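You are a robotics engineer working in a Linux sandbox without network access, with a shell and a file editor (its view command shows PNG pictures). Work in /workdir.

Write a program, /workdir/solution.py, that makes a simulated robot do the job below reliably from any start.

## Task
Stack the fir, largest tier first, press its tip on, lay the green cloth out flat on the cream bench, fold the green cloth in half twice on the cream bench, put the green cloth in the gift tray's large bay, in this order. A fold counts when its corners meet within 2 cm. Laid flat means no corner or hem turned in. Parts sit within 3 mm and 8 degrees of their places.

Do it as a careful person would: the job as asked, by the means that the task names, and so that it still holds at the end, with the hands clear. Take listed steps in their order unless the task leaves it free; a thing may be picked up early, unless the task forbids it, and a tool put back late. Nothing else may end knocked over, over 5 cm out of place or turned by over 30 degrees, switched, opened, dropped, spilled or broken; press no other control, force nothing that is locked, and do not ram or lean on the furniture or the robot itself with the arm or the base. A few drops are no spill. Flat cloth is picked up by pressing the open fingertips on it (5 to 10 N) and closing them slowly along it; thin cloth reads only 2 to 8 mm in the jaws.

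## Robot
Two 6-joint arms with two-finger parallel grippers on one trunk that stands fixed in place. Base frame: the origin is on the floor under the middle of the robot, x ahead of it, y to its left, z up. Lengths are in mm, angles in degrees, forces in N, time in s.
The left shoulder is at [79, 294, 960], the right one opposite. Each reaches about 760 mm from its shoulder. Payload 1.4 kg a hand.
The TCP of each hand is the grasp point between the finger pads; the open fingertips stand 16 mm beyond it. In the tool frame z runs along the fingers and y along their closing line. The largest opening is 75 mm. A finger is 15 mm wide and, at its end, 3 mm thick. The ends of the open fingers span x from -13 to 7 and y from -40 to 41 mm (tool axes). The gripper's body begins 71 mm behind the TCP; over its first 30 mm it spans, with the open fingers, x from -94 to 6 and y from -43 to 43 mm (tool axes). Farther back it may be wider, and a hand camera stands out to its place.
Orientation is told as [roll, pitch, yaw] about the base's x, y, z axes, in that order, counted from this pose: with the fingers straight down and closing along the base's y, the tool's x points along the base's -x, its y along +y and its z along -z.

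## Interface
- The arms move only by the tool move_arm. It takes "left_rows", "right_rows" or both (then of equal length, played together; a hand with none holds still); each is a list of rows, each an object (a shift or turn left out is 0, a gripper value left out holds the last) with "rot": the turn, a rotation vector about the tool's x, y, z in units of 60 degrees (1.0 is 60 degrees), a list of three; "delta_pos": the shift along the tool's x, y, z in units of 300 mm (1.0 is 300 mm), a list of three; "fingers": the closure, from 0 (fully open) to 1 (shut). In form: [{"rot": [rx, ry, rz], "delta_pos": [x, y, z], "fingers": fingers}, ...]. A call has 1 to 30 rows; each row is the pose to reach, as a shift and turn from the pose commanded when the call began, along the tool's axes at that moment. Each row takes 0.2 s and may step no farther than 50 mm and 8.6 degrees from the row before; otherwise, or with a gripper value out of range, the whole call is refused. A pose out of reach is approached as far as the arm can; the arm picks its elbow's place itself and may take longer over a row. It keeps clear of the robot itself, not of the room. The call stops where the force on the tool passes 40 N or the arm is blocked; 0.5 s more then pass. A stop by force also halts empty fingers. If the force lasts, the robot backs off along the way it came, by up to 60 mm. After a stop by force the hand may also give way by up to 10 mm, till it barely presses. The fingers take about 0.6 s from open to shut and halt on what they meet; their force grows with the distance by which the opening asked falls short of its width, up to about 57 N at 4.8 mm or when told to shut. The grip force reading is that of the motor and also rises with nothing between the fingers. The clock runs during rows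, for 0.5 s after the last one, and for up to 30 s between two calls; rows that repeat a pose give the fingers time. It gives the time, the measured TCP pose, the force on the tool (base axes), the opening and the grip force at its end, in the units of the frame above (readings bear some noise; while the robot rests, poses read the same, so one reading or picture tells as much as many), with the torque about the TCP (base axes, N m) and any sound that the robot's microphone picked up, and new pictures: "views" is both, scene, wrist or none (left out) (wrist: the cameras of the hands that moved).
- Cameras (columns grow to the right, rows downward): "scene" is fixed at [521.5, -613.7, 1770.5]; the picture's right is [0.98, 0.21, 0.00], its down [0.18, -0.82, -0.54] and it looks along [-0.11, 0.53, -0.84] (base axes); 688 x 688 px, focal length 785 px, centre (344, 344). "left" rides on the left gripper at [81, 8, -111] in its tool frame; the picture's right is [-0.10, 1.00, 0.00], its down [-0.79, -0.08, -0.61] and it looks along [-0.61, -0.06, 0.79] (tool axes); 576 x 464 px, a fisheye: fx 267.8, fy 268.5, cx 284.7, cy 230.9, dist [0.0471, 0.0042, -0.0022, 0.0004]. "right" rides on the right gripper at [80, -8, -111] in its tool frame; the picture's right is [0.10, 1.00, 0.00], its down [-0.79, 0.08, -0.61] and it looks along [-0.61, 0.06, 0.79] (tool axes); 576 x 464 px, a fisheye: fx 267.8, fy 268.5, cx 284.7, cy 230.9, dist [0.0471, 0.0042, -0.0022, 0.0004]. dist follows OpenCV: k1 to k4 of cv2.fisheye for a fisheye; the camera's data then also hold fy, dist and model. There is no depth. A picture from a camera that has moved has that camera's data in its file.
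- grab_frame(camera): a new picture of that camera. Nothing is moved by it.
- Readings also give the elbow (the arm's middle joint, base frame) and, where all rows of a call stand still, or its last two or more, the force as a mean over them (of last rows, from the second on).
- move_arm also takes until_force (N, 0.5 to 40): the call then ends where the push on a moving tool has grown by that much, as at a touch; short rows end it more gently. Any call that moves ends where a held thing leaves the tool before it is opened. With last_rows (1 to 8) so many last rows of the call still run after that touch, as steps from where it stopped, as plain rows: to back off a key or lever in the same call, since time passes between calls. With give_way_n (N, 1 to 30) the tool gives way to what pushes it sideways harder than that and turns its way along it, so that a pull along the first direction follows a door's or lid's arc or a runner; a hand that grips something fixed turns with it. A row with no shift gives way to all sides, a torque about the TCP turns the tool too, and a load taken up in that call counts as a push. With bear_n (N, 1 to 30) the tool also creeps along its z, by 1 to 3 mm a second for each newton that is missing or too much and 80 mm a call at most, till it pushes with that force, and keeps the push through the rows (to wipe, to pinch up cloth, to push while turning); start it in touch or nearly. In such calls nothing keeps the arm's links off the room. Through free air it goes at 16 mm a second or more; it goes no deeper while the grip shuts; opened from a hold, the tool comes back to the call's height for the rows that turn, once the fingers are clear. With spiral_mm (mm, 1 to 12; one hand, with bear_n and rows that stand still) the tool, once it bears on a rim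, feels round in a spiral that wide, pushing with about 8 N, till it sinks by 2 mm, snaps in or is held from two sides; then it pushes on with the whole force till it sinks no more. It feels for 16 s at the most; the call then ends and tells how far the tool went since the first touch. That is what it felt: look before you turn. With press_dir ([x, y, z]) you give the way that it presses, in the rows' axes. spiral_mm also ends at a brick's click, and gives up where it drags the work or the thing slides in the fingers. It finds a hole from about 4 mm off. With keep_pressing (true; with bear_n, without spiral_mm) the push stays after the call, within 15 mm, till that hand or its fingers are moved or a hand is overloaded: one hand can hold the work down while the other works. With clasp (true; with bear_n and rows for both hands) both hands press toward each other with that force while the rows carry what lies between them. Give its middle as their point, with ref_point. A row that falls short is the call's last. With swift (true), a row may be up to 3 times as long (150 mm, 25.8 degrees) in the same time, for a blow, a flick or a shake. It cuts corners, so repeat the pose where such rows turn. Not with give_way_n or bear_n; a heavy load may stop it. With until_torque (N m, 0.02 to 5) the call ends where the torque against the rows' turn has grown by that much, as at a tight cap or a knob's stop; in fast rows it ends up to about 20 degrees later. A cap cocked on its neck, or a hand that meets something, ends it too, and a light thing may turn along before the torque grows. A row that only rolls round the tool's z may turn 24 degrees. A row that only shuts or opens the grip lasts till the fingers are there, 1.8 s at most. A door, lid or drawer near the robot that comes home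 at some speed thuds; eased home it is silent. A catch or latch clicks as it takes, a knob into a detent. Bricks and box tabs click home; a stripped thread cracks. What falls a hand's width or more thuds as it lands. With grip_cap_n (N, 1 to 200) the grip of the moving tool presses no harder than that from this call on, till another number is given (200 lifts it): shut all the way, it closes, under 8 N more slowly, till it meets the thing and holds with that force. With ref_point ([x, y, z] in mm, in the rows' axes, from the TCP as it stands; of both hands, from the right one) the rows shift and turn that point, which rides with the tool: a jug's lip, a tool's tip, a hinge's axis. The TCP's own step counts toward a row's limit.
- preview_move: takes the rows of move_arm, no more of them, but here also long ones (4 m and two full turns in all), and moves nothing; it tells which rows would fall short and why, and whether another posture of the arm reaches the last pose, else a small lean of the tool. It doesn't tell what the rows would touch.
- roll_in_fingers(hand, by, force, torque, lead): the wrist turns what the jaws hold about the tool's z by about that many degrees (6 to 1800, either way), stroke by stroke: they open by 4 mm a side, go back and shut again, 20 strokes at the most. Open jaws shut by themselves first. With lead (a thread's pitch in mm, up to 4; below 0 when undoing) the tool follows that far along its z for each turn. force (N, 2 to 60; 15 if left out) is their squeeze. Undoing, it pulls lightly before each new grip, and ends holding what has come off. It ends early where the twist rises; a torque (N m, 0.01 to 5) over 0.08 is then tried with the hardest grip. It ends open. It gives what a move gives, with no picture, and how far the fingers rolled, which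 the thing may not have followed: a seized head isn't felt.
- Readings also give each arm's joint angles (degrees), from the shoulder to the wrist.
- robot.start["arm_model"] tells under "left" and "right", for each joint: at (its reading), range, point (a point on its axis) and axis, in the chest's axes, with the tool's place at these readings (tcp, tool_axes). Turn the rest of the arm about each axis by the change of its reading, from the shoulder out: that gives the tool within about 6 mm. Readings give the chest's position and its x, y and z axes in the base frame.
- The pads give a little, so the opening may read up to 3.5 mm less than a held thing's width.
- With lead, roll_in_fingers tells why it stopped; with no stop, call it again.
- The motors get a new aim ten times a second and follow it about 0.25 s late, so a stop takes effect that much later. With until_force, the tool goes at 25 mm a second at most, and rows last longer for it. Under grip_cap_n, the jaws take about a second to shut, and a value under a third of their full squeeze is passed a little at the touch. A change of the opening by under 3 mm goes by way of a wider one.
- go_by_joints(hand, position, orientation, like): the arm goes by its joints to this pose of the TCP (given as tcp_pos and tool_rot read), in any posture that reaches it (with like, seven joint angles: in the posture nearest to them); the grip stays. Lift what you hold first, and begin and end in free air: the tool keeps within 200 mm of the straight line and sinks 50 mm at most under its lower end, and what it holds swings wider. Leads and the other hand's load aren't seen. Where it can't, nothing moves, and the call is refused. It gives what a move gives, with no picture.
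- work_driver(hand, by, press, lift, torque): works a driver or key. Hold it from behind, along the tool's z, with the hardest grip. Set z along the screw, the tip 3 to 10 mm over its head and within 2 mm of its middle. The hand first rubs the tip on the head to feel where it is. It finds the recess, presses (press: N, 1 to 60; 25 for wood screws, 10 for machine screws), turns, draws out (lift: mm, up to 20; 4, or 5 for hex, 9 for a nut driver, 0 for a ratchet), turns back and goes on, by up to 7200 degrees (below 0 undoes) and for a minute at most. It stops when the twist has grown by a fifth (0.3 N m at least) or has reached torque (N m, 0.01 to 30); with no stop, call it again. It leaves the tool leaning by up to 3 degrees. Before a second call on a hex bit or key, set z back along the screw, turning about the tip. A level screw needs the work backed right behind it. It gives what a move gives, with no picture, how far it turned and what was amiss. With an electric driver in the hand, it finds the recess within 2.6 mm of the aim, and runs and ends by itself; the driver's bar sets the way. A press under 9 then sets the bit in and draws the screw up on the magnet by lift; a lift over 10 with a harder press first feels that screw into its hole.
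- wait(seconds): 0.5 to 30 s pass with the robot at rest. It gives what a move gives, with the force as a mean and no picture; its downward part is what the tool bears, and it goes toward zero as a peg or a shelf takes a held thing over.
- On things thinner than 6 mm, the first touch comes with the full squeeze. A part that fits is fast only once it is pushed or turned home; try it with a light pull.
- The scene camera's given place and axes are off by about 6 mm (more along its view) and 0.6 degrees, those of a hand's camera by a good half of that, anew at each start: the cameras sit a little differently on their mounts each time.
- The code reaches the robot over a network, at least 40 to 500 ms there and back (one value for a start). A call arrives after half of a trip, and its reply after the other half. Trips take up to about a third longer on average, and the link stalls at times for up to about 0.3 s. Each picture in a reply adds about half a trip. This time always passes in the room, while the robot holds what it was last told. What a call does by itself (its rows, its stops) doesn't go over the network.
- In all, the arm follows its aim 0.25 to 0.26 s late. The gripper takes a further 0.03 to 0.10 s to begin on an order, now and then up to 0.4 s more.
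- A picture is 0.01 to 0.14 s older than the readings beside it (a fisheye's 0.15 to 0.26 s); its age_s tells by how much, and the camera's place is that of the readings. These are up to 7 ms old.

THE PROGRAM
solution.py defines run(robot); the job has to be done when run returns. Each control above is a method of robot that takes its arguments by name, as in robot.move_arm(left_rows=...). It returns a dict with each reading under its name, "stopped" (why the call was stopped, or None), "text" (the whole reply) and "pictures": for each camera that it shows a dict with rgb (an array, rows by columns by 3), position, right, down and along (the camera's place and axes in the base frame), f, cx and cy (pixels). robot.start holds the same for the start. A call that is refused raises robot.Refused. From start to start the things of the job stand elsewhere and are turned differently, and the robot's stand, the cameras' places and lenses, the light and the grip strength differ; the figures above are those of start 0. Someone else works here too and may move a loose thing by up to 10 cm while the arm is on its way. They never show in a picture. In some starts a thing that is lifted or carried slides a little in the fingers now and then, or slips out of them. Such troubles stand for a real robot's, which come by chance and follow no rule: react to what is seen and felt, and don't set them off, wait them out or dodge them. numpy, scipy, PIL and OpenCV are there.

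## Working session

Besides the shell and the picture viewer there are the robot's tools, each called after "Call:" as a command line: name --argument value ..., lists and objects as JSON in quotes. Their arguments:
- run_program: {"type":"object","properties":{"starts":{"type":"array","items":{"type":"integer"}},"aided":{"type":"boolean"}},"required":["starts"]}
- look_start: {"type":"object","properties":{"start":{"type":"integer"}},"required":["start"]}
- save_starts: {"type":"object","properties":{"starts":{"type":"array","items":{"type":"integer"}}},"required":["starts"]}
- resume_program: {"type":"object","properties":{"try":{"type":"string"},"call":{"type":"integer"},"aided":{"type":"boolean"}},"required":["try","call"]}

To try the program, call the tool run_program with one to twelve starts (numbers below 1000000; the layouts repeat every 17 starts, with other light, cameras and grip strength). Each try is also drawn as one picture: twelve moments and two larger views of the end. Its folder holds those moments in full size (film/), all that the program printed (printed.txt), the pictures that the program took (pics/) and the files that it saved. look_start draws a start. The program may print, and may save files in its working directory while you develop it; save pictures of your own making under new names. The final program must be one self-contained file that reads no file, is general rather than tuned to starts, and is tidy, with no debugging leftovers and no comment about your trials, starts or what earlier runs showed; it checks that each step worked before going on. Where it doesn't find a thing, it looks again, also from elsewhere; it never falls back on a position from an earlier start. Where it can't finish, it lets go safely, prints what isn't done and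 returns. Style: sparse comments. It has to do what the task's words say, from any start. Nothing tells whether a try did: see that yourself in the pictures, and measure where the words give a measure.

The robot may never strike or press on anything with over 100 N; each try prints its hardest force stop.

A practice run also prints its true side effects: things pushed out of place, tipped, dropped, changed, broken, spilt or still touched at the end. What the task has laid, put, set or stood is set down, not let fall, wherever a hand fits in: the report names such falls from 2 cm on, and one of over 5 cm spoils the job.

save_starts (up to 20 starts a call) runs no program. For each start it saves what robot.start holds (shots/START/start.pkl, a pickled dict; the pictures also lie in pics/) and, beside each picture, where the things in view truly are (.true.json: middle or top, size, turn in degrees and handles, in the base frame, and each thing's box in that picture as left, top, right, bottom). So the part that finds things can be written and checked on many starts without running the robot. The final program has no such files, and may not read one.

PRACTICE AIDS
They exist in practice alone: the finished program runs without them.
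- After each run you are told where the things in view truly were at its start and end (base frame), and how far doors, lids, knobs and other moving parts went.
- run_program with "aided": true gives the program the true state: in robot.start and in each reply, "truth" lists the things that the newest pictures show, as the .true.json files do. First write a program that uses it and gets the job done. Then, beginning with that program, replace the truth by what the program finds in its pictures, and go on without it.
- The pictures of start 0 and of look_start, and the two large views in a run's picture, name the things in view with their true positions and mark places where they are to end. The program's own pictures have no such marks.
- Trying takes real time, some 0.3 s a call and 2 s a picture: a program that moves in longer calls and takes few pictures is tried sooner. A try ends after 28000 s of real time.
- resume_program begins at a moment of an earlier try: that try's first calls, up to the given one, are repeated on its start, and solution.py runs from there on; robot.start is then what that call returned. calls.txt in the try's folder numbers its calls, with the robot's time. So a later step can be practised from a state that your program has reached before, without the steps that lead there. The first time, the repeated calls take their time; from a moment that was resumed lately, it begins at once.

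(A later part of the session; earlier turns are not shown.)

```bash
cd /workdir && cat src/c_*.py src/d_*.py
```

```text
# -------------------------------------------------------------------- arms

SHOULDER = {'left': np.array([60.0, 300.0, 960.0]), 'right': np.array([60.0, -300.0, 960.0])}
UPPER_ARM, FOREARM, ELBOW_KINK, WRIST_LINK = 264.0, 252.2, 13.76, 74.0
JOINT_RANGE = np.array([[-140, 140], [-60, 112], [27, 165], [-85, 85], [8, 172], [-114, 114]], float)
TCP = np.array([0.0, 0.0, -16.0])
WRIST = np.array([-44.0, 0.0, -182.4])
STIFFNESS = np.array([400.0, 400.0, 400.0, 20.0, 15.0, 10.0]) * 1000  # N mm a radian
PLATFORM = (np.array([-20.0, 0.0, 0.0]), np.array([360.0, 860.0]), 793.0, 853.0)


def solve_arm(side, p, R):
    """Joint angles for poses; out of reach shows as an elbow below its range."""
    x, y, z = np.moveaxis(R, -1, 0)
    w = p + R @ WRIST - SHOULDER[side]
    out = at(unit(w[..., :2]), 0.0)
    pitch = np.degrees(np.arctan2(dot(z, out), z[..., 2])) % 360
    link = heading(pitch)
    span = np.stack([w[..., 2], norm(w[..., :2]) - 20], -1) - WRIST_LINK * link
    c = (dot(span, span) - UPPER_ARM ** 2 - FOREARM ** 2) / (2 * UPPER_ARM * FOREARM)
    bend = np.degrees(np.arccos(np.clip(c, -1, 1)))
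    lift = bearing(span) - bearing([UPPER_ARM, 0] + FOREARM * heading(bend))
    axis = link[..., 1:] * UP - link[..., :1] * out
    return np.stack([bearing(w), lift, bend + ELBOW_KINK - 100 * np.maximum(c - 1, 0), pitch - lift - bend - ELBOW_KINK,
                     np.degrees(np.arccos(dot(z[..., :2], perp(out)))),
                     np.degrees(np.arctan2(dot(y, axis), -dot(x, axis)))], -1)


def pose_arm(side, q):
    """A point on each joint's axis, the axes, and the hand's pose."""
    plane = turn([0, 0, q[0]])
    shoulder = SHOULDER[side] + 20 * plane[:, 0]
    elbow = shoulder + plane @ turn([0, q[1], 0]) @ UP * UPPER_ARM
    wrist = elbow + plane @ turn([0, q[1] + q[2] - ELBOW_KINK, 0]) @ UP * FOREARM
    link = plane @ turn([0, q[1] + q[2] + q[3] - 180, 0])
    centre = wrist - WRIST_LINK * link[:, 2]
    R = link @ turn([90 - q[4], 0, 0]) @ turn([0, 0, -q[5]]) @ DOWN
    points = np.array([SHOULDER[side], shoulder, elbow, wrist, centre, centre])
    axes = np.array([UP, plane[:, 1], plane[:, 1], plane[:, 1], link[:, 0], R[:, 2]])
    return points, axes, (centre - R @ WRIST, R)


def slack(side, p, R):
    q = solve_arm(side, p, R)
    return np.minimum(q - JOINT_RANGE[:, 0], JOINT_RANGE[:, 1] - q).min(-1)


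def lowest_corner(R):
    """From a hand's point to the corner on which its leaning fingertips touch down."""
    return R[:, 0] * (-13 if R[2, 0] > 0 else 6)


def hand_balls(p, R, gap):
    """The gripper and its camera as spheres (x, y, z, radius)."""
    finger = np.array([[3, 2, -2, 2], [-3, 2, -2, 2], [3, 3, -15, 3], [-13, 3, -16, 3], [3, 5, -30, 5],
                       [-25, 4, -33, 4], [0, 9, -52, 9], [-40, 4, -46, 4], [-60, 4, -55, 4],
                       [-76, 4, -60, 4], [-90, 4, -64, 4], [-3, 14, -80, 14], [-30, 14, -80, 14]], float)
    finger[:, 1] += gap / 2
    body = [[x, y, -102, 20] for x in (-12, -44, -76) for y in (-25, 25)]
    body += [[-44, 0, -135, 38], [-44, 0, -182, 36], [25, 0, -140, 10], [55, 0, -135, 12], [88, 0, -135, 22]]
    balls = np.vstack([finger, finger * [1, -1, 1, 1], body])
    return np.column_stack([p + balls[:, :3] @ R.T, balls[:, 3]])


def link_balls(side, p, R):
    """The arm as spheres: first its mount and upper arm (eight), then forearm and wrist."""
    (mount, shoulder, elbow, wrist, centre, _), axes, _ = pose_arm(side, solve_arm(side, p, R))
    kink = np.cross(unit(wrist - elbow), axes[2]) * 45
    points = [mount - 70 * UP, *np.linspace(shoulder, elbow, 7), *np.linspace(elbow + kink, wrist, 7),
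              centre + 55 * axes[4]]
    return np.column_stack([points, np.full(len(points), 44.0)])


def arm_balls(side, p, R, gap):
    return np.vstack([hand_balls(p, R, gap), link_balls(side, p, R)])


def ball_gap(a, b):
    return (cdist(a[:, :3], b[:, :3]) - a[:, None, 3] - b[:, 3]).min()


def block_gap(balls, block):
    frame, size, low, high = block
    d = np.column_stack([np.abs(local(frame, balls)) - size / 2,
                         np.abs(balls[:, 2] - (low + high) / 2) - (high - low) / 2])
    return (norm(np.maximum(d, 0)) + np.minimum(d.max(1), 0) - balls[:, 3]).min()


def pillar_gap(balls, centre, radius, top):
    d = np.column_stack([norm(balls[:, :2] - centre) - radius, balls[:, 2] - top])
    return (norm(np.maximum(d, 0)) + np.minimum(d.max(1), 0) - balls[:, 3]).min()


def screened(eye, points, balls):
    """Which points the spheres hide from the eye."""
    d, rays = balls[:, :3] - eye, unit(points - eye)
    depth = rays @ d.T
    return ((depth > 0) & ((d * d).sum(1) - depth ** 2 < (balls[:, 3] + 12) ** 2)).any(-1)


class Hand:
    """One arm: its readings, its last aim, and what the pictures told of its true pose."""

    # Spread of six joint zeros, two tilts and three shifts of the mount.
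    FIXED = np.square([1.5, 1.5, 1.5, 2.5, 2.5, 4.5, 1.0, 1.3, 10, 10, 6])
    POSTURAL = np.square([0.3, 0.4, 0.4, 0.7, 0.7, 0.5, 0, 0, 1.5, 1.5, 1.5])
    PLAY = np.square([0.04, 0.04, 0.04, 0.15, 0.15, 0.15, 0, 0, 0.2, 0.2, 0.2])
    POSTURE_SCALE = np.array([25, 25, 30, 35, 25, 60])

    def __init__(self, side, reply):
        self.side = side
        self.read(reply)
        self.aim = self.reading
        self.gap = self.width
        self.fixes, self.fix_weights = [], None
        self.tip_pixels = [], []
        self.adrift = True
        self.load = 0.0

    def read(self, reply):
        R = Rotation.from_euler('xyz', reply[self.side + '_tool_rot'], degrees=True).as_matrix() @ DOWN
        self.reading = np.array(reply[self.side + '_tcp_pos']) - R @ TCP, R
        self.width = reply[self.side + '_grip_width']
        self.force = np.array(reply.get(self.side + '_mean force', reply[self.side + '_wrist_force']))

    def posture(self, p, R):
        """The joint angles, and how each source of error moves the hand."""
        q = solve_arm(self.side, p, R)
        points, axes, _ = pose_arm(self.side, q)
        points, axes = np.vstack([points, points[0], points[0]]), np.vstack([axes, np.eye(3)[:2]])
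        return q, np.vstack([np.hstack([np.radians(np.cross(axes, p - points)), axes]), np.eye(6)[:3]]).T

    def kernel(self, a, b):
        near = np.exp(-0.5 * norm((a[0] - b[0]) / self.POSTURE_SCALE) ** 2)
        return (a[1] * (self.FIXED + near * self.POSTURAL)) @ b[1].T

    def error(self, p, R):
        """Mean and covariance of the twist from a read pose to the true one (a Gaussian process)."""
        here = self.posture(p, R)
        cov = self.kernel(here, here) + (here[1] * self.PLAY) @ here[1].T
        if not self.fixes:
            return np.zeros(6), cov
        cross = np.hstack([self.kernel(here, fix) for fix in self.fixes])
        gain = cross @ self.fix_weights
        return gain @ np.concatenate([fix[2] for fix in self.fixes]), cov - gain @ cross.T

    def learn(self, twist, cov):
        q, J = self.posture(*self.reading)
        self.fixes = self.fixes[-59:] + [(q, J, twist, cov + (J * self.PLAY) @ J.T)]
        K = np.block([[self.kernel(a, b) + (a[3] if a is b else 0) for b in self.fixes] for a in self.fixes])
        self.fix_weights = np.linalg.inv(K)

    def truly(self, p, R):
        twist = self.error(p, R)[0]
        return p + twist[:3], turn(twist[3:]) @ R

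    def as_read(self, p, R):
        read = p, R
        for _ in range(3):
            twist = self.error(*read)[0]
            read = p - twist[:3], turn(-twist[3:]) @ R
        return read

    def pushing(self, p, R, force):
        """The pose to aim at so that the soft joints press down with a force at this one."""
        J = self.posture(*self.as_read(p, R))[1][:, :6]
        twist = J @ np.degrees(np.degrees(-force * J[2]) / STIFFNESS)
        return p + twist[:3], turn(twist[3:]) @ R

    def reaches(self, p, R):
        return slack(self.side, *self.as_read(p, R)) > 0

    @property
    def pose(self):
        return self.truly(*self.reading)

    @property
    def balls(self):
        return arm_balls(self.side, *self.pose, self.width)

    def eye(self, picture):
        """The hand's picture, its camera placed as the fingertips in it show."""
        view, (p, R) = View(picture), self.reading
        weight, pull = 1e-3 * np.eye(3), np.zeros(3)
        for tip, pixels in zip(np.array([[5.2, -39.8, 0], [5.2, 39.8, 0]]) @ R.T + p, self.tip_pixels):
            pixel = find_fingertip(view, view.project(tip)) if self.width > 74 else None
            if pixel is not None:
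                pixels.append(pixel)
            if pixels:
                ray = view.rays(np.median(pixels, 0))
                across = np.eye(3) - np.outer(ray, ray)
                weight, pull = weight + across, pull + across @ (tip - view.t)
        view.t = view.t + np.linalg.solve(weight, pull)
        half = self.width / 2
        shape = np.array([[10, half + 7, 3], [14, half + 24, -62], [14, 52, -90], [5, 45, -130], [0, 35, -190]])
        mask = np.zeros(view.blind.shape, np.uint8)
        cv2.fillPoly(mask, [np.int32(view.project(np.vstack([shape, shape[::-1] * [1, -1, 1]]) @ R.T + p))], 1)
        view.gripper = mask > 0
        return view


def find_fingertip(view, pixel):
    """The apex of the dark finger near a pixel, if it stands against a plain bright ground."""
    u, v = np.int32(pixel) - 16
    patch = cv2.resize(view.rgb[v:v + 32, u:u + 32].max(2), None, fx=4, fy=4)
    ground = np.percentile(patch[:16], 5)
    _, labels = cv2.connectedComponents(np.uint8(patch < (ground + patch.min()) / 2))
    if ground < 70 or not labels[-1].any():
        return None
    rows, columns = np.nonzero(labels == np.bincount(labels[-1][labels[-1] > 0]).argmax())
    if np.ptp(columns[rows <= rows.min() + 16]) > 44:
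        return None
    return np.array([columns[rows <= rows.min() + 4].mean(), rows.min()]) / 4 - 0.375 + [u, v]


# ------------------------------------------------------- moving and looking

class Cell:
    """The robot and what it knows of the bench."""

    def __init__(self, robot):
        self.robot = robot
        self.left, self.right = Hand('left', robot.start), Hand('right', robot.start)
        self.hands = self.left, self.right
        self.camera = View(robot.start['pictures']['scene'])
        self.bench = self.tray = self.post = None
        self.parts = {}
        self.heard = ''

    def other(self, hand):
        return self.right if hand is self.left else self.left

    def drive(self, tracks, **options):
        """Play rows of (position, rotation, gap), given as read. Tells whether they ran to the end."""
        count = max(len(track) for track in tracks.values())
        views = options.pop('views', None)
        for first in range(0, count, 30):
            rows = {}
            for hand, track in tracks.items():
                p0, R0 = hand.aim
                track = (track + track[-1:] * count)[first:min(first + 30, count)]
                rows[hand.side + '_rows'] = [
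                    {'delta_pos': (R0.T @ (p + R @ TCP - p0 - R0 @ TCP) / 300).tolist(),
                     'rot': (turn_of(R0.T @ R) / 60).tolist(),
                     'fingers': float(np.clip(1 - gap / 75, 0, 1))} for p, R, gap in track]
                hand.aim, hand.gap = track[-1][:2], track[-1][2]
            if views and first + 30 >= count:
                options['views'] = views
            self.reply = self.robot.move_arm(**rows, **options)
            self.heard += self.reply.get('heard', '')
            cut = bool(self.reply['stopped']) or 'out of reach' in self.reply['text']
            for hand in self.hands:
                hand.read(self.reply)
                if hand in tracks and cut:
                    hand.aim, hand.adrift = hand.reading, True
            for hand in tracks: trace(self, hand, count, options)  #dev
            if cut:
                return False
        return True

    def follow(self, ways, step=30.0, swing=7.0, rest=0, **options):
        """Move hands together through true poses (position, rotation[, gap]) on straight lines."""
        knots = {}
        for hand, way in ways.items():
            knots[hand] = [(*hand.aim, hand.gap)]
            for p, R, *gap in way:
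                knots[hand].append((*hand.as_read(p, R), gap[0] if gap else knots[hand][-1][2]))
        tracks = {hand: [] for hand in ways}
        for legs in zip(*(zip(k, k[1:]) for k in knots.values())):
            rows = max(max(norm(b[0] - a[0]) / step, norm(turn_of(a[1].T @ b[1])) / swing) for a, b in legs)
            for track, (a, b) in zip(tracks.values(), legs):
                for t in np.linspace(0, 1, max(1, int(np.ceil(rows - 0.1))) + 1)[1:]:
                    track.append((a[0] + t * (b[0] - a[0]), a[1] @ turn(t * turn_of(a[1].T @ b[1])),
                                  a[2] + t * (b[2] - a[2])))
        return self.drive({hand: track + track[-1:] * rest for hand, track in tracks.items()}, **options)

    def glide(self, hand, *pose, **options):
        return self.follow({hand: [pose]}, **options)

    def grip(self, hand, gap, **options):
        return self.drive({hand: [(*hand.aim, gap)] * 2}, **options)

    def clearance(self, hand, p, R, gap, without=None, alone=False):
        """The room that an arm has at a pose, the bench's top aside."""
        links, balls = link_balls(hand.side, p, R), hand_balls(p, R, gap)
        if hand.load:
            balls = np.vstack([balls, [[*at(p[:2] + hand.load * heading(a), p[2]), 2] for a in range(0, 360, 45)]])
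        gaps = [block_gap(balls, PLATFORM) - 5, ball_gap(balls, links[:8])]
        balls = np.vstack([balls, links[4:]])
        if not alone:
            gaps.append(ball_gap(balls, arm_balls(self.other(hand).side, *self.other(hand).reading, 75)))
        if self.bench is not None:
            gaps.append(BENCH_SIZE[0] / 2 - (local(self.bench, balls)[:, 0] + balls[:, 3]).max())
            gaps.append(block_gap(balls, (self.tray, TRAY_SIZE, BENCH_Z, TRAY_RIM_Z)))
        pillars = [(centre, part.radius, BENCH_Z + part.height) for part, centre in self.parts.items()]
        if self.post is not None:
            pillars += [(self.post, *size) for size in FIR_ENVELOPE]
        return min(gaps + [pillar_gap(balls, *pillar) for pillar in pillars if pillar[0] is not without])

    def route(self, hand, p, R, gap):
        """Read poses on a way by the joints, arching as high and wide as it must."""
        start, goal = solve_arm(hand.side, *hand.aim), solve_arm(hand.side, *hand.as_read(p, R))
        t, rng = np.linspace(0, 1, 61)[:, None], np.random.default_rng(0)
        ramp = np.clip(np.minimum(t, 1 - t) * 4, 0, 1)
        rise = np.array([0, -1, 0, 1, 0, 0])
        detours = [(arch * rise, arch * rise) for arch in (0, 6, 12, 20, 30, 42)]
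        detours += list(rng.uniform(5, 35, (70, 2, 1)) * rise + rng.normal(0, [12, 5, 18, 8, 15, 20], (70, 2, 6)))
        best = None
        for rank, (first, last) in enumerate(detours):
            s = np.clip((t - 0.17) / 0.66, 0, 1) if rank else t
            qs = start + s * (goal - start) + ramp * (first + s * (last - first))
            qs[1:-1] = np.clip(qs[1:-1], *(JOINT_RANGE + [-2, 2]).T)
            poses = [pose_arm(hand.side, q)[2] for q in qs]
            room = np.array([min(self.clearance(hand, *pose, max(gap, hand.width)),
                                 (hand_balls(*pose, 75) @ [0, 0, 1, -1]).min() - BENCH_Z - 15) for pose in poses[::2]])
            ends = np.minimum(np.where(t[::2, 0] < 0.5, room[0], room[-1]) - 3, 25)
            lack = min((room - ends - ramp[::2, 0] * (25 - ends)).min(), 0)
            if best is None or lack > best[0] + 1:
                best = lack, poses
            if best[0] >= -1 - 0.05 * rank:
                break
        if best[0] < -2: say('   route lack', round(best[0], 1))  #dev
        return best[1]

    def travel(self, hand, p, R, gap=None, step=42.0, **options):
        """Go through free air to a true pose."""
        gap = hand.gap if gap is None else gap
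        if hand.adrift:
            self.restate_aim(hand)
        poses = [hand.aim] + self.route(hand, p, R, gap)[1:]
        cost = np.cumsum([0] + [max(norm(b[0] - a[0]) / step, norm(turn_of(a[1].T @ b[1])) / 8, 1e-6)
                                for a, b in zip(poses, poses[1:])])
        track = []
        for mark in np.interp(np.linspace(0, cost[-1], int(cost[-1]) + 2)[1:], cost, np.arange(len(cost))):
            i = min(int(mark), len(poses) - 2)
            (pa, Ra), (pb, Rb), t = poses[i], poses[i + 1], mark - i
            track.append((pa + t * (pb - pa), Ra @ turn(t * turn_of(Ra.T @ Rb)), gap))
        return self.drive({hand: track + track[-1:]}, **options)

    def restate_aim(self, hand):
        """Rows count from the last commanded pose, which is known only roughly after a move was cut short."""
        q = np.clip(solve_arm(hand.side, *hand.aim), *JOINT_RANGE.T)
        p, R = pose_arm(hand.side, q)[2]
        try:
            self.reply = self.robot.go_by_joints(
                hand=hand.side, position=(p + R @ TCP).tolist(),
                orientation=Rotation.from_matrix(R @ DOWN).as_euler('xyz', degrees=True).tolist())
        except self.robot.Refused:
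            say('   RESTATE refused')  #dev
            return
        hand.read(self.reply)
        hand.adrift = bool(self.reply['stopped'])
        hand.aim = hand.reading if hand.adrift else (p, R)
        say('   RESTATE'); trace(self, hand, 0, {})  #dev

    def hide_robot(self, view, hands):
        """Mark what the platform and these arms cover in a view."""
        view = view.posed(view.t, view.R)
        shape = view.blind.shape
        rays = view.rays(grid([1.5, 1.5], shape, 4)[..., ::-1])
        hidden = screened(view.t, view.t + rays, np.vstack([hand.balls for hand in hands]))
        frame, size, low, high = PLATFORM
        ends = [(at(frame[:2] + k * (size / 2 + 6), z) - view.t) / (rays + 1e-9) for k, z in ((-1, low), (1, high))]
        hidden |= np.maximum(np.minimum(*ends).max(-1), 0) < np.maximum(*ends).min(-1)
        view.blind = view.blind | (cv2.resize(np.uint8(hidden), shape[::-1], interpolation=cv2.INTER_NEAREST) > 0)
        return view

    def picture(self, camera):
        """The picture that came with the last move, else a new one."""
        picture = self.reply['pictures'].pop(camera, None)
        return picture or self.robot.grab_frame(camera=camera)['pictures'][camera]

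    def glance(self, hand, learn=True):
        """The hand's view, placed by the edges of bench and tray; view.hand is the hand's true pose."""
        view, (p, R) = hand.eye(self.picture(hand.side)), hand.reading
        twist, cov = hand.error(p, R)
        view.blind = self.hide_robot(view.moved(twist, p), [self.other(hand)]).blind
        points, inward = room_edges(self.bench, self.tray, local(self.tray, view.t))
        blind = view.blind | view.gripper | (cv2.dilate(np.uint8(view.green > 0.15), np.ones((7, 7))) > 0)

        def draw(x):
            trial = view.moved(twist + x, p)
            return trial.project(points), trial.normals(points, inward)

        x, info, matched = fit_edges(view.grey, blind, draw, cov, 25, noise=1.5)
        shown = (~pick(blind, draw(x)[0])).sum()
        say('   glance', hand.side, matched.sum(), '/', shown, 'twist', twist, 'x', x, 'sd', np.sqrt(np.diag(cov))[:3], np.sqrt(np.diag(np.linalg.inv(np.linalg.inv(cov) + info)))[:3])  #dev
        if matched.sum() < max(15, 0.55 * shown):
            x = np.zeros(6)
        elif learn:
            own = np.linalg.inv(info + 1e-4 * np.eye(6))
            hand.learn(twist + x + own @ np.linalg.solve(cov, x), own)
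        view = view.moved(twist + x, p)
        view.hand = p + (twist + x)[:3], turn((twist + x)[3:]) @ R
        return view

    def stand_aside(self, hand, points):
        """Take an arm out of the scene camera's view of some points."""
        def hidden(balls):
            return screened(self.camera.t, points, balls).mean()

        outward, here = np.sign(SHOULDER[hand.side][1]), hand.pose[0]
        options = []
        for swing in (-25, 0, 25, 50, 75):
            for radius in (215, 300):
                p = at(SHOULDER[hand.side][:2] + radius * heading(outward * swing), 985.0)
                R = attitude(outward * swing, 8)
                options.append((hidden(arm_balls(hand.side, p, R, 75)) + 2e-5 * norm(p - here) - 2e-4 * min(swing, 0), p, R))
        least, p, R = min(options, key=lambda option: option[0])
        if hidden(hand.balls) > least:
            self.travel(hand, p, R)

    def make_way(self, hand):
        """Draw an arm back over its own side."""
        outward = np.sign(SHOULDER[hand.side][1])
        p = hand.pose[0]
        if outward * p[1] < 270 or p[2] < 950:
            self.travel(hand, at(SHOULDER[hand.side][:2] + 215 * heading(outward * 25), 985.0), attitude(outward * 25, 8))

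    def overlook(self, points):
        """The scene camera's view, with the arms clear of some points."""
        for hand in self.hands:
            self.stand_aside(hand, points)
        self.reply = {'pictures': {}}
        view = View(self.picture('scene')).posed(self.camera.t, self.camera.R)
        return self.hide_robot(view, self.hands)

    def bench_points(self):
        return at(place(self.bench, grid(-BENCH_SIZE / 2 + 20, BENCH_SIZE / 2, 45).reshape(-1, 2)), BENCH_Z)

    def on_bench(self, points, margin=0.0):
        return (np.abs(local(self.bench, points)) < BENCH_SIZE / 2 - margin).all(-1)

    def learn_room(self):
        """Find bench and tray, then let both hands find themselves over them."""
        for far in (800, 500, 650):
            room = find_room(self.overlook(at(grid([200, -500], [far, 500], 50).reshape(-1, 2), BENCH_Z)))
            if room:
                break
        else:
            raise Failed('the bench and the tray were not found')
        self.camera, self.bench, self.tray = room
        say('room', self.bench, self.tray)  #dev

    def warm_up(self, hand):
        """First fixes of a hand's true pose, from high above."""
        outward = np.sign(SHOULDER[hand.side][1])
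        for x, y, z, yaw in ((410, 200, 980, 0), (380, 140, 900, -35), (410, 260, 940, 25), (370, 120, 980, -20)):
            if len(hand.fixes) >= 2:
                return
            self.make_way(self.other(hand))
            self.travel(hand, np.array([x, outward * y, z + 30.0 * (outward < 0)]), attitude(outward * yaw, 14), 75, views='wrist')
            self.glance(hand)
        if not hand.fixes:
            raise Failed(f'the {hand.side} camera does not see the bench')

    def press(self, poses, force):
        """Lower hands onto what lies at their poses and bear on it. Returns the poses that do so."""
        self.follow({hand: [(p + 7 * UP, R)] for hand, (p, R) in poses.items()}, step=14, rest=2)
        free = {hand: 0.6 * hand.force[2] for hand in poses}
        aims = {hand: (p + (p - hand.pose[0]) * [0.6, 0.6, 0], R) for hand, (p, R) in poses.items()}
        for _ in range(6):
            self.follow({hand: [hand.pushing(*aims[hand], force)] for hand in poses}, step=5, rest=2)
            lack = {hand: 0.4 * (aims[hand][0][2] - hand.pose[0][2]) + 0.35 * (force + free[hand] - hand.force[2])
                    for hand in poses}
            if all(abs(depth) < 0.5 + 0.06 * force for depth in lack.values()):
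                break
            aims = {hand: (p - lack[hand] * UP, R) for hand, (p, R) in aims.items()}
        return aims
```

```bash
cd /workdir && cat src/f_*.py src/g_*.py src/h_*.py src/z_*.py
```

```text
# ------------------------------------------------------- the cloth's shape

CLOTH_SIZE = np.array([360.0, 290.0])


def find_outline(view, bench, z=BENCH_Z + 1):
    """The largest green patch on the bench as counter-clockwise points 2 mm apart, or None."""
    low = -BENCH_SIZE / 2 - 10
    cells = at(place(bench, grid(low, -low, 1.0)), z)
    green = cv2.GaussianBlur(view.sample(view.green, cells) * ~view.sample(view.blind, cells), (0, 0), 1.0)
    if (green > 0.07).sum() < 8000:
        return None
    mask = np.uint8(green > 0.4 * np.median(green[green > 0.07]))
    mask = cv2.morphologyEx(cv2.morphologyEx(mask, cv2.MORPH_OPEN, np.ones((3, 3))), cv2.MORPH_CLOSE, np.ones((9, 9)))
    contour = max(cv2.findContours(mask, cv2.RETR_EXTERNAL, cv2.CHAIN_APPROX_NONE)[0], key=cv2.contourArea)
    points = gaussian_filter1d(contour[:, 0, ::-1] + low, 1.5, axis=0, mode='wrap')
    length = np.cumsum(norm(points - np.roll(points, 1, 0)))
    points = np.column_stack([np.interp(np.arange(length[0], length[-1], 2), length, c) for c in points.T])
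    return place(bench, points) if area(points) > 8000 else None


def area(polygon):
    return cv2.contourArea(np.float32(polygon))


def centroid(polygon):
    moments = cv2.moments(np.float32(polygon))
    return np.array([moments['m10'], moments['m01']]) / moments['m00']


def depth_in(polygon, point):
    return cv2.pointPolygonTest(np.float32(polygon), tuple(map(float, point)), True)


def outward_normals(outline):
    return -perp(unit(np.roll(outline, -4, 0) - np.roll(outline, 4, 0)))


def fit_sheet(outline, size, expected=None):
    """Corners of the sheet of this size whose hems run along most of the outline; the first side is size[0] long."""
    normals, middle = outward_normals(outline), centroid(outline)
    angles, offsets = np.arange(0, 360, 2), np.arange(-120, 121, 2.0)
    facing = heading(angles) @ normals.T > np.cos(np.radians(17))
    reach = heading(angles) @ (outline - middle).T
    shift = heading(angles[:90]) @ (np.zeros(2) if expected is None else expected[:2] - middle)
    bands = []
    for width in size:
        votes = np.array([np.exp(-((r[f, None] - width / 2 - offsets) / 9) ** 2).sum(0) for r, f in zip(reach, facing)])
        votes = np.sqrt(votes[:90] + 10) + np.sqrt(votes[90:, ::-1] + 10)
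        votes -= np.minimum(np.abs(offsets - shift[:, None]) * (0.01 if expected is None else 0.08), 3.5)
        bands.append((votes.max(1), offsets[votes.argmax(1)]))
    skew = wrap(angles[:90, None] - angles[:90] - 90, 180)
    merit = bands[0][0][:, None] + bands[1][0] - (skew / 5) ** 2
    if expected is not None:
        merit -= 3 * (np.abs(wrap(angles[:90, None] - expected[2], 180)) > 45)
    i, j = np.unravel_index(merit.argmax(), merit.shape)
    sign = np.sign(perp(heading(angles[i])) @ heading(angles[j]))
    axes = np.array([heading(angles[i]), sign * heading(angles[j])])
    corners = middle + np.linalg.solve(axes, (box(size) + [bands[0][1][i], sign * bands[1][1][j]]).T).T
    return np.array([hem_crossing(outline, normals, *np.roll(corners, 1 - k, 0)[:3]) for k in range(4)])


def hem_crossing(outline, normals, before, corner, after):
    """Where the two hems would meet, judged from their stretches nearest to the corner."""
    rows, values = [], []
    for end, side in ((before, 1), (after, -1)):
        u = unit(end - corner)
        n = side * perp(u)
        s, d = (outline - corner) @ u, (outline - corner) @ n
        usable = (normals @ n > 0.94) & (np.abs(d) < 20) & (s > 0) & (s < norm(end - corner))
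        A, line = np.column_stack([np.ones(len(s)), s / 100]), np.zeros(2)
        for spread in (15, 8, 5, 4):
            weights = usable * np.exp(-s / 60) / (1 + ((d - A @ line) / spread) ** 4)
            line = np.linalg.solve(A.T @ (A * weights[:, None]) + np.diag([0.01, 0.3]), A.T @ (weights * d))
        rows.append(n - u * line[1] / 100)
        values.append(line[0])
    return corner + np.linalg.solve(rows, values)


class Flap:
    """A corner that is missing from the outline, taken to be turned in over a straight crease."""

    def __init__(self, sheet, k):
        self.corner = sheet.corners[k]
        self.inward = unit(unit(sheet.corners[k - 1] - self.corner) + unit(sheet.corners[k - 3] - self.corner))
        normals = heading(bearing(-self.inward) + np.arange(-45, 46, 3))
        depths = self.corner @ normals.T - (sheet.inner @ normals.T).max(0)
        self.depth, self.normal = depths.max(), normals[depths.argmax()]

    def mirror(self, point):
        """Where a point of the flat sheet lies now, and the reverse."""
        return point - 2 * ((point - self.corner) @ self.normal + self.depth) * self.normal


class Sheet:
    """The cloth as it lies: its outline, and the corners that it would have if it lay flat."""

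    def __init__(self, outline, size, expected=None):
        self.outline, self.size = outline, size
        self.corners = fit_sheet(outline, size, expected)
        c = self.corners
        self.frame = np.array([*c.mean(0), bearing(c[1] + c[2] - c[0] - c[3])])
        self.inner = np.array([p for p in outline if depth_in(c, p) > -12] + [self.frame[:2]])
        self.flaps = sorted((Flap(self, k) for k in range(4)), key=lambda flap: -flap.depth)

    def bare(self, point):
        """How far a point is within the part of the cloth that no flap covers."""
        return min([depth_in(self.outline, point)]
                   + [-depth_in(self.corners, flap.mirror(point)) for flap in self.flaps if flap.depth > 15])


# ------------------------------------------------------ hands on the cloth

def touch_pose(xy, height, R):
    """The pose whose fingertips are at a height over a point of the bench."""
    corner = lowest_corner(R) * (abs(R[2, 0]) > 0.05)
    return at(xy, BENCH_Z + height) - corner * [0.6, 0.6, 1], R


SHUT_STANCES = np.array([attitude(yaw, lean) @ turn([0, 0, spin]) for yaw in range(0, 360, 20)
                         for lean in (10, 20, 30, 40) for spin in (0, 90, 180, 270)])
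TILTS = at(grid([-84, -84], [85, 85], 4).reshape(-1, 2), 0.0)
PINCH_STANCES = np.array([attitude(yaw, lean) for yaw in (90, 270) for lean in range(-35, 41, 5)])


class Stroke:
    """One hand's part in a move: stations (x, y, height, bearing) and the stances that would do at them.

    A stance is a rotation counted from the station's bearing. Rubbing is 1 if the fingers
    rub along the bearing and -1 if against it; they should then trail, or they dig in.
    """

    def __init__(self, stations, gap, stances, rubbing=0):
        self.stations, self.gap, self.stances, self.rubbing = np.array(stations, float), gap, stances, rubbing
        self.hand = self.stance = None

    def moved(self, old, new):
        stations = np.column_stack([place(new, local(old, self.stations)), self.stations[:, 2:] + [0, new[2] - old[2]]])
        return Stroke(stations, self.gap, self.stances, self.rubbing)

    def pose(self, k, rise=0.0):
        x, y, height, angle = self.stations[k]
        return touch_pose([x, y], height + rise, turn([0, 0, angle]) @ self.stance)

    def merits(self, hand):
        spare = np.full(len(self.stances), 15.0)
        for x, y, height, angle in np.vstack([self.stations, self.stations[[0, -1]] + [0, 0, 45, 0]]):
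            spare = np.minimum(spare, slack(hand.side, at([x, y], BENCH_Z + height), turn([0, 0, angle]) @ self.stances))
            if spare.max() < 3:
                break
        digging = np.maximum(-(self.stances @ WRIST)[:, 0] * self.rubbing, -50)
        lean = np.degrees(np.arccos(np.clip(-self.stances[:, 2, 2], -1, 1)))
        return np.where((spare >= 3) & (digging < 40), 0.5 * spare - 0.06 * digging - 0.1 * lean, -np.inf)

    def choices(self, cell, hand):
        """The best ways for a hand to do it, as (merit, stroke, the arm's spheres at each station)."""
        merits, found = self.merits(hand), []
        for i in np.argsort(-merits)[:min(70, np.isfinite(merits).sum())]:
            stroke = copy.copy(self)
            stroke.hand, stroke.stance = hand, self.stances[i]
            poses = [stroke.pose(k) for k in range(len(self.stations))]
            room = min(cell.clearance(hand, *pose, self.gap, alone=True) for pose in poses)
            if room > 10:
                found.append((merits[i] + 0.2 * min(room, 25), stroke, [arm_balls(hand.side, *pose, self.gap) for pose in poses]))
        return found

    def in_reach(self):
        return all(self.hand.reaches(*self.pose(k)) for k in range(len(self.stations)))


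def cast_strokes(cell, strokes):
    """Give one or two strokes to the hands. Returns the merit and the strokes with their hands and stances."""
    options = []
    for hands in (cell.hands, cell.hands[::-1]):
        if not all(np.isfinite(stroke.merits(hand)).any() for stroke, hand in zip(strokes, hands)):
            continue
        options += itertools.product(*(stroke.choices(cell, hand) for stroke, hand in zip(strokes, hands)))
    best = -np.inf, None
    for option in sorted(options, key=lambda option: -sum(choice[0] for choice in option)):
        merits, cast, balls = zip(*option)
        if sum(merits) <= best[0]:
            break
        room = min(ball_gap(*pair) for pair in zip(*balls)) if len(cast) > 1 else 30
        merit = sum(merits) - 0.2 * max(30 - room, 0)
        if room > 14 and merit > best[0] and all(stroke.in_reach() for stroke in cast):
            best = merit, cast
    return best


def tilted_way(hand, poses):
    """The poses, each tilted as far as the arm needs to reach it, and the least slack that is left."""
    turns = Rotation.from_rotvec(TILTS, degrees=True).as_matrix()
    spare = np.array([slack(hand.side, p, turns @ R) for p, R in (hand.as_read(*pose) for pose in poses)])
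    upright = spare[:, norm(TILTS).argmin()]
    steps = np.arange(len(poses))
    wanted = np.minimum(np.minimum(max(upright[0], 3) + 2 * steps, max(upright[-1], 3) + 2 * steps[::-1]), 10)
    tilts = np.zeros((len(poses), 3))
    for _ in range(3):
        tilts[1:-1] = gaussian_filter1d(tilts, 0.8, axis=0, mode='nearest')[1:-1]
        tilts = TILTS[(np.minimum(spare, wanted[:, None]) - 0.1 * cdist(tilts, TILTS)).argmax(1)]
    way = [(p, turn(tilt) @ R) for (p, R), tilt in zip(poses, tilts)]
    return way, min(slack(hand.side, *hand.as_read(*pose)) for pose in way)


# --------------------------------------------------------------- the cloth

class Cloth:
    """Flattens the cloth, folds it twice and lays it into the tray."""

    def __init__(self, cell):
        self.cell = cell
        self.size = CLOTH_SIZE
        self.sheet = None

    def look(self, expected=None):
        cell = self.cell
        points = cell.bench_points()
        if expected is not None:
            points = points[(np.abs(local(expected, points)) < self.size / 2 + 70).all(1)]
        view = cell.overlook(points)
        outline = find_outline(view, cell.bench)
        if outline is None:
            raise Failed('the cloth was not found')
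        self.sheet = Sheet(outline, self.size, expected)
        seen(self, view)  #dev
        return self.sheet

    def has_room(self, frame, margin):
        """Whether the flat sheet would lie on the bench, clear of the tray."""
        hems = place(frame, sides(box(self.size), 40, 0)[0])
        return (self.cell.on_bench(hems, margin + 3).all()
                and (np.abs(local(self.cell.tray, hems)) - TRAY_SIZE / 2).max(1).min() > margin + 15)

    def arrange(self, strokes_for):
        """Slide the cloth to where the hands can do some strokes on it. Returns these, cast."""
        for attempt in range(5):
            strokes = strokes_for(self.sheet)
            merit, cast = cast_strokes(self.cell, strokes) if self.has_room(self.sheet.frame, 0) else (-np.inf, None)
            say('arrange', round(merit, 1), cast and [(s.hand.side, Rotation.from_matrix(s.pose(0)[1] @ DOWN).as_euler('xyz', degrees=True)) for s in cast])  #dev
            goal = self.better_place(strokes, merit + 4 + 10 * attempt)
            if goal is None:
                break
            self.slide(goal)
            cast = None
        if cast is None:
            raise Failed('the cloth cannot be brought within reach')
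        return cast

    def better_place(self, strokes, merit):
        """A frame for the sheet in which some strokes have more than this merit, the way there counted."""
        cell, frame = self.cell, self.sheet.frame
        places = []
        for shift in at(grid([-240, -240], [241, 241], 20).reshape(-1, 2), 0.0):
            if shift.any() and self.has_room(frame + shift, 12):
                moved, cost = [stroke.moved(frame, frame + shift) for stroke in strokes], norm(shift) / 60
                hope = max(sum(stroke.merits(hand).max() + 4 for stroke, hand in zip(moved, hands))
                           for hands in (cell.hands, cell.hands[::-1]))
                places.append((hope - cost, cost, frame + shift, moved))
        goal = None
        for rank, (hope, cost, there, moved) in enumerate(sorted(places, key=lambda entry: -entry[0])):
            if hope - 0.2 * rank <= merit:
                break
            worth = cast_strokes(cell, moved)[0] - cost
            if worth > merit:
                merit, goal = worth, there
        say('   place', frame, goal, round(merit, 1))  #dev
        return goal

    def slide(self, goal):
        """Draw the whole cloth over the smooth bench under one finger."""
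        cell, sheet = self.cell, self.sheet
        shift = (goal - sheet.frame)[:2]
        way = np.array([*centroid(sheet.outline), bearing(shift)])
        spots = place(sheet.frame, grid(-self.size / 2 + 5, self.size / 2, 20).reshape(-1, 2))
        merits = [3 * min(sheet.bare(spot), 20) + 0.5 * ahead - abs(aside) for spot, (ahead, aside) in zip(spots, local(way, spots))]
        for spot in spots[np.argsort(merits)[::-1]]:
            cast = cast_strokes(cell, [Stroke([[*spot, 1, 0], [*spot + shift, 1, 0]], 0, SHUT_STANCES)])[1]
            if cast and depth_in(sheet.outline, spot) > 10:
                break
        else:
            raise Failed('the cloth is out of reach')
        self.land(cast, 5.0)
        self.rub(cast, 5.0, step=14)
        self.leave(cast)
        self.look(goal)

    def land(self, strokes, force):
        """Bring the hands over their first stations, let them find themselves there, and press them down."""
        cell = self.cell
        for stroke in strokes:
            if stroke is strokes[0] and cell.other(stroke.hand).pose[0][2] > BENCH_Z + 25:
                cell.make_way(cell.other(stroke.hand))
            cell.travel(stroke.hand, *stroke.pose(0, 40), stroke.gap, views='wrist')
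            cell.glance(stroke.hand)
        aims = cell.press({stroke.hand: stroke.pose(0) for stroke in strokes}, force)
        for stroke in strokes:
            stroke.stations = stroke.stations + [*aims[stroke.hand][0] - stroke.pose(0)[0], 0]

    def rub(self, strokes, force, **options):
        self.cell.follow({stroke.hand: [stroke.hand.pushing(*stroke.pose(k), force) for k in range(1, len(stroke.stations))]
                          for stroke in strokes}, rest=1, **options)

    def leave(self, strokes):
        self.cell.follow({stroke.hand: [(at(stroke.hand.pose[0], BENCH_Z + z), stroke.hand.pose[1]) for z in (20, 50)]
                          for stroke in strokes}, step=16)

    def pinch(self, strokes, drift=0.0):
        """Gather a ridge of cloth in each hand. With a drift of 1, the finger that is ahead stays put."""
        self.land(strokes, VAR['pinch'])
        self.work_jaws(strokes, 0, VAR['pinch'], 0, drift)
        say('PINCH', [stroke.hand.width for stroke in strokes])  #dev

    def work_jaws(self, strokes, station, force, gap, drift):
        """Open or shut the jaws slowly while they bear on the cloth."""
        ways = {}
        for stroke in strokes:
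            hand, (p, R) = stroke.hand, stroke.pose(station)
            ahead = at(heading(stroke.stations[station, 3]), 0.0)
            ways[hand] = [(*hand.pushing(p + drift * (hand.gap - now) / 2 * ahead, R, force), now)
                          for now in np.linspace(hand.gap, gap, 9)[1:]]
        for _ in range(4):
            if self.cell.follow(ways, rest=1):
                return
            done = min(np.argmin([abs(knot[2] - hand.width) for knot in way]) for hand, way in ways.items())
            ways = {hand: way[done:] for hand, way in ways.items()}

    def carry_ways(self, grips, lays, hang):
        """Ways on which the hands lift the cloth clear and lay it down, trailing, to end at other strokes."""
        first, last = ([stroke.pose(0) for stroke in strokes] for strokes in (grips, lays))
        first = [(at(stroke.hand.pose[0], p[2]), R) for stroke, (p, R) in zip(grips, first)]
        start, end = (np.mean([p for p, _ in poses], 0) for poses in (first, last))
        swing = wrap(lays[0].stations[0, 3] - grips[0].stations[0, 3])
        back = -at(heading(lays[0].course), 0.0)
        top = end + (hang + VAR['extra']) * back + (hang + 15) * UP
        knots = [start, start + 0.3 * (top - start) + 0.3 * hang * UP, top,
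                 end + (hang - 30) * back + (hang - 25) * UP, end + 8 * UP]
        middles = [np.linspace(a, b, int(norm(b - a) / 30) + 2)[1:] for a, b in zip(knots, knots[1:])]
        rising = len(middles[0]) + len(middles[1])
        middles = np.vstack([start, *middles])
        ways, spare = {}, np.inf
        for stroke, (p0, R0), (p1, R1) in zip(grips, first, last):
            poses = []
            for k, middle in enumerate(middles):
                t = min(k / rising, 1)
                about, undo = turn(t * swing * UP), turn(-swing * UP)
                poses.append((middle + about @ ((1 - t) * (p0 - start) + t * undo @ (p1 - end)),
                              about @ R0 @ turn(t * turn_of(R0.T @ undo @ R1))))
            ways[stroke.hand], least = tilted_way(stroke.hand, poses)
            spare = min(spare, least)
        say('   carry spare', round(spare, 1), 'top', top, 'end', end)  #dev
        return {hand: way[1:rising + 1] for hand, way in ways.items()}, {hand: way[rising + 1:] for hand, way in ways.items()}


def run(robot):
    cell = Cell(robot)
    cell.learn_room()
    Fir(cell).build()
```

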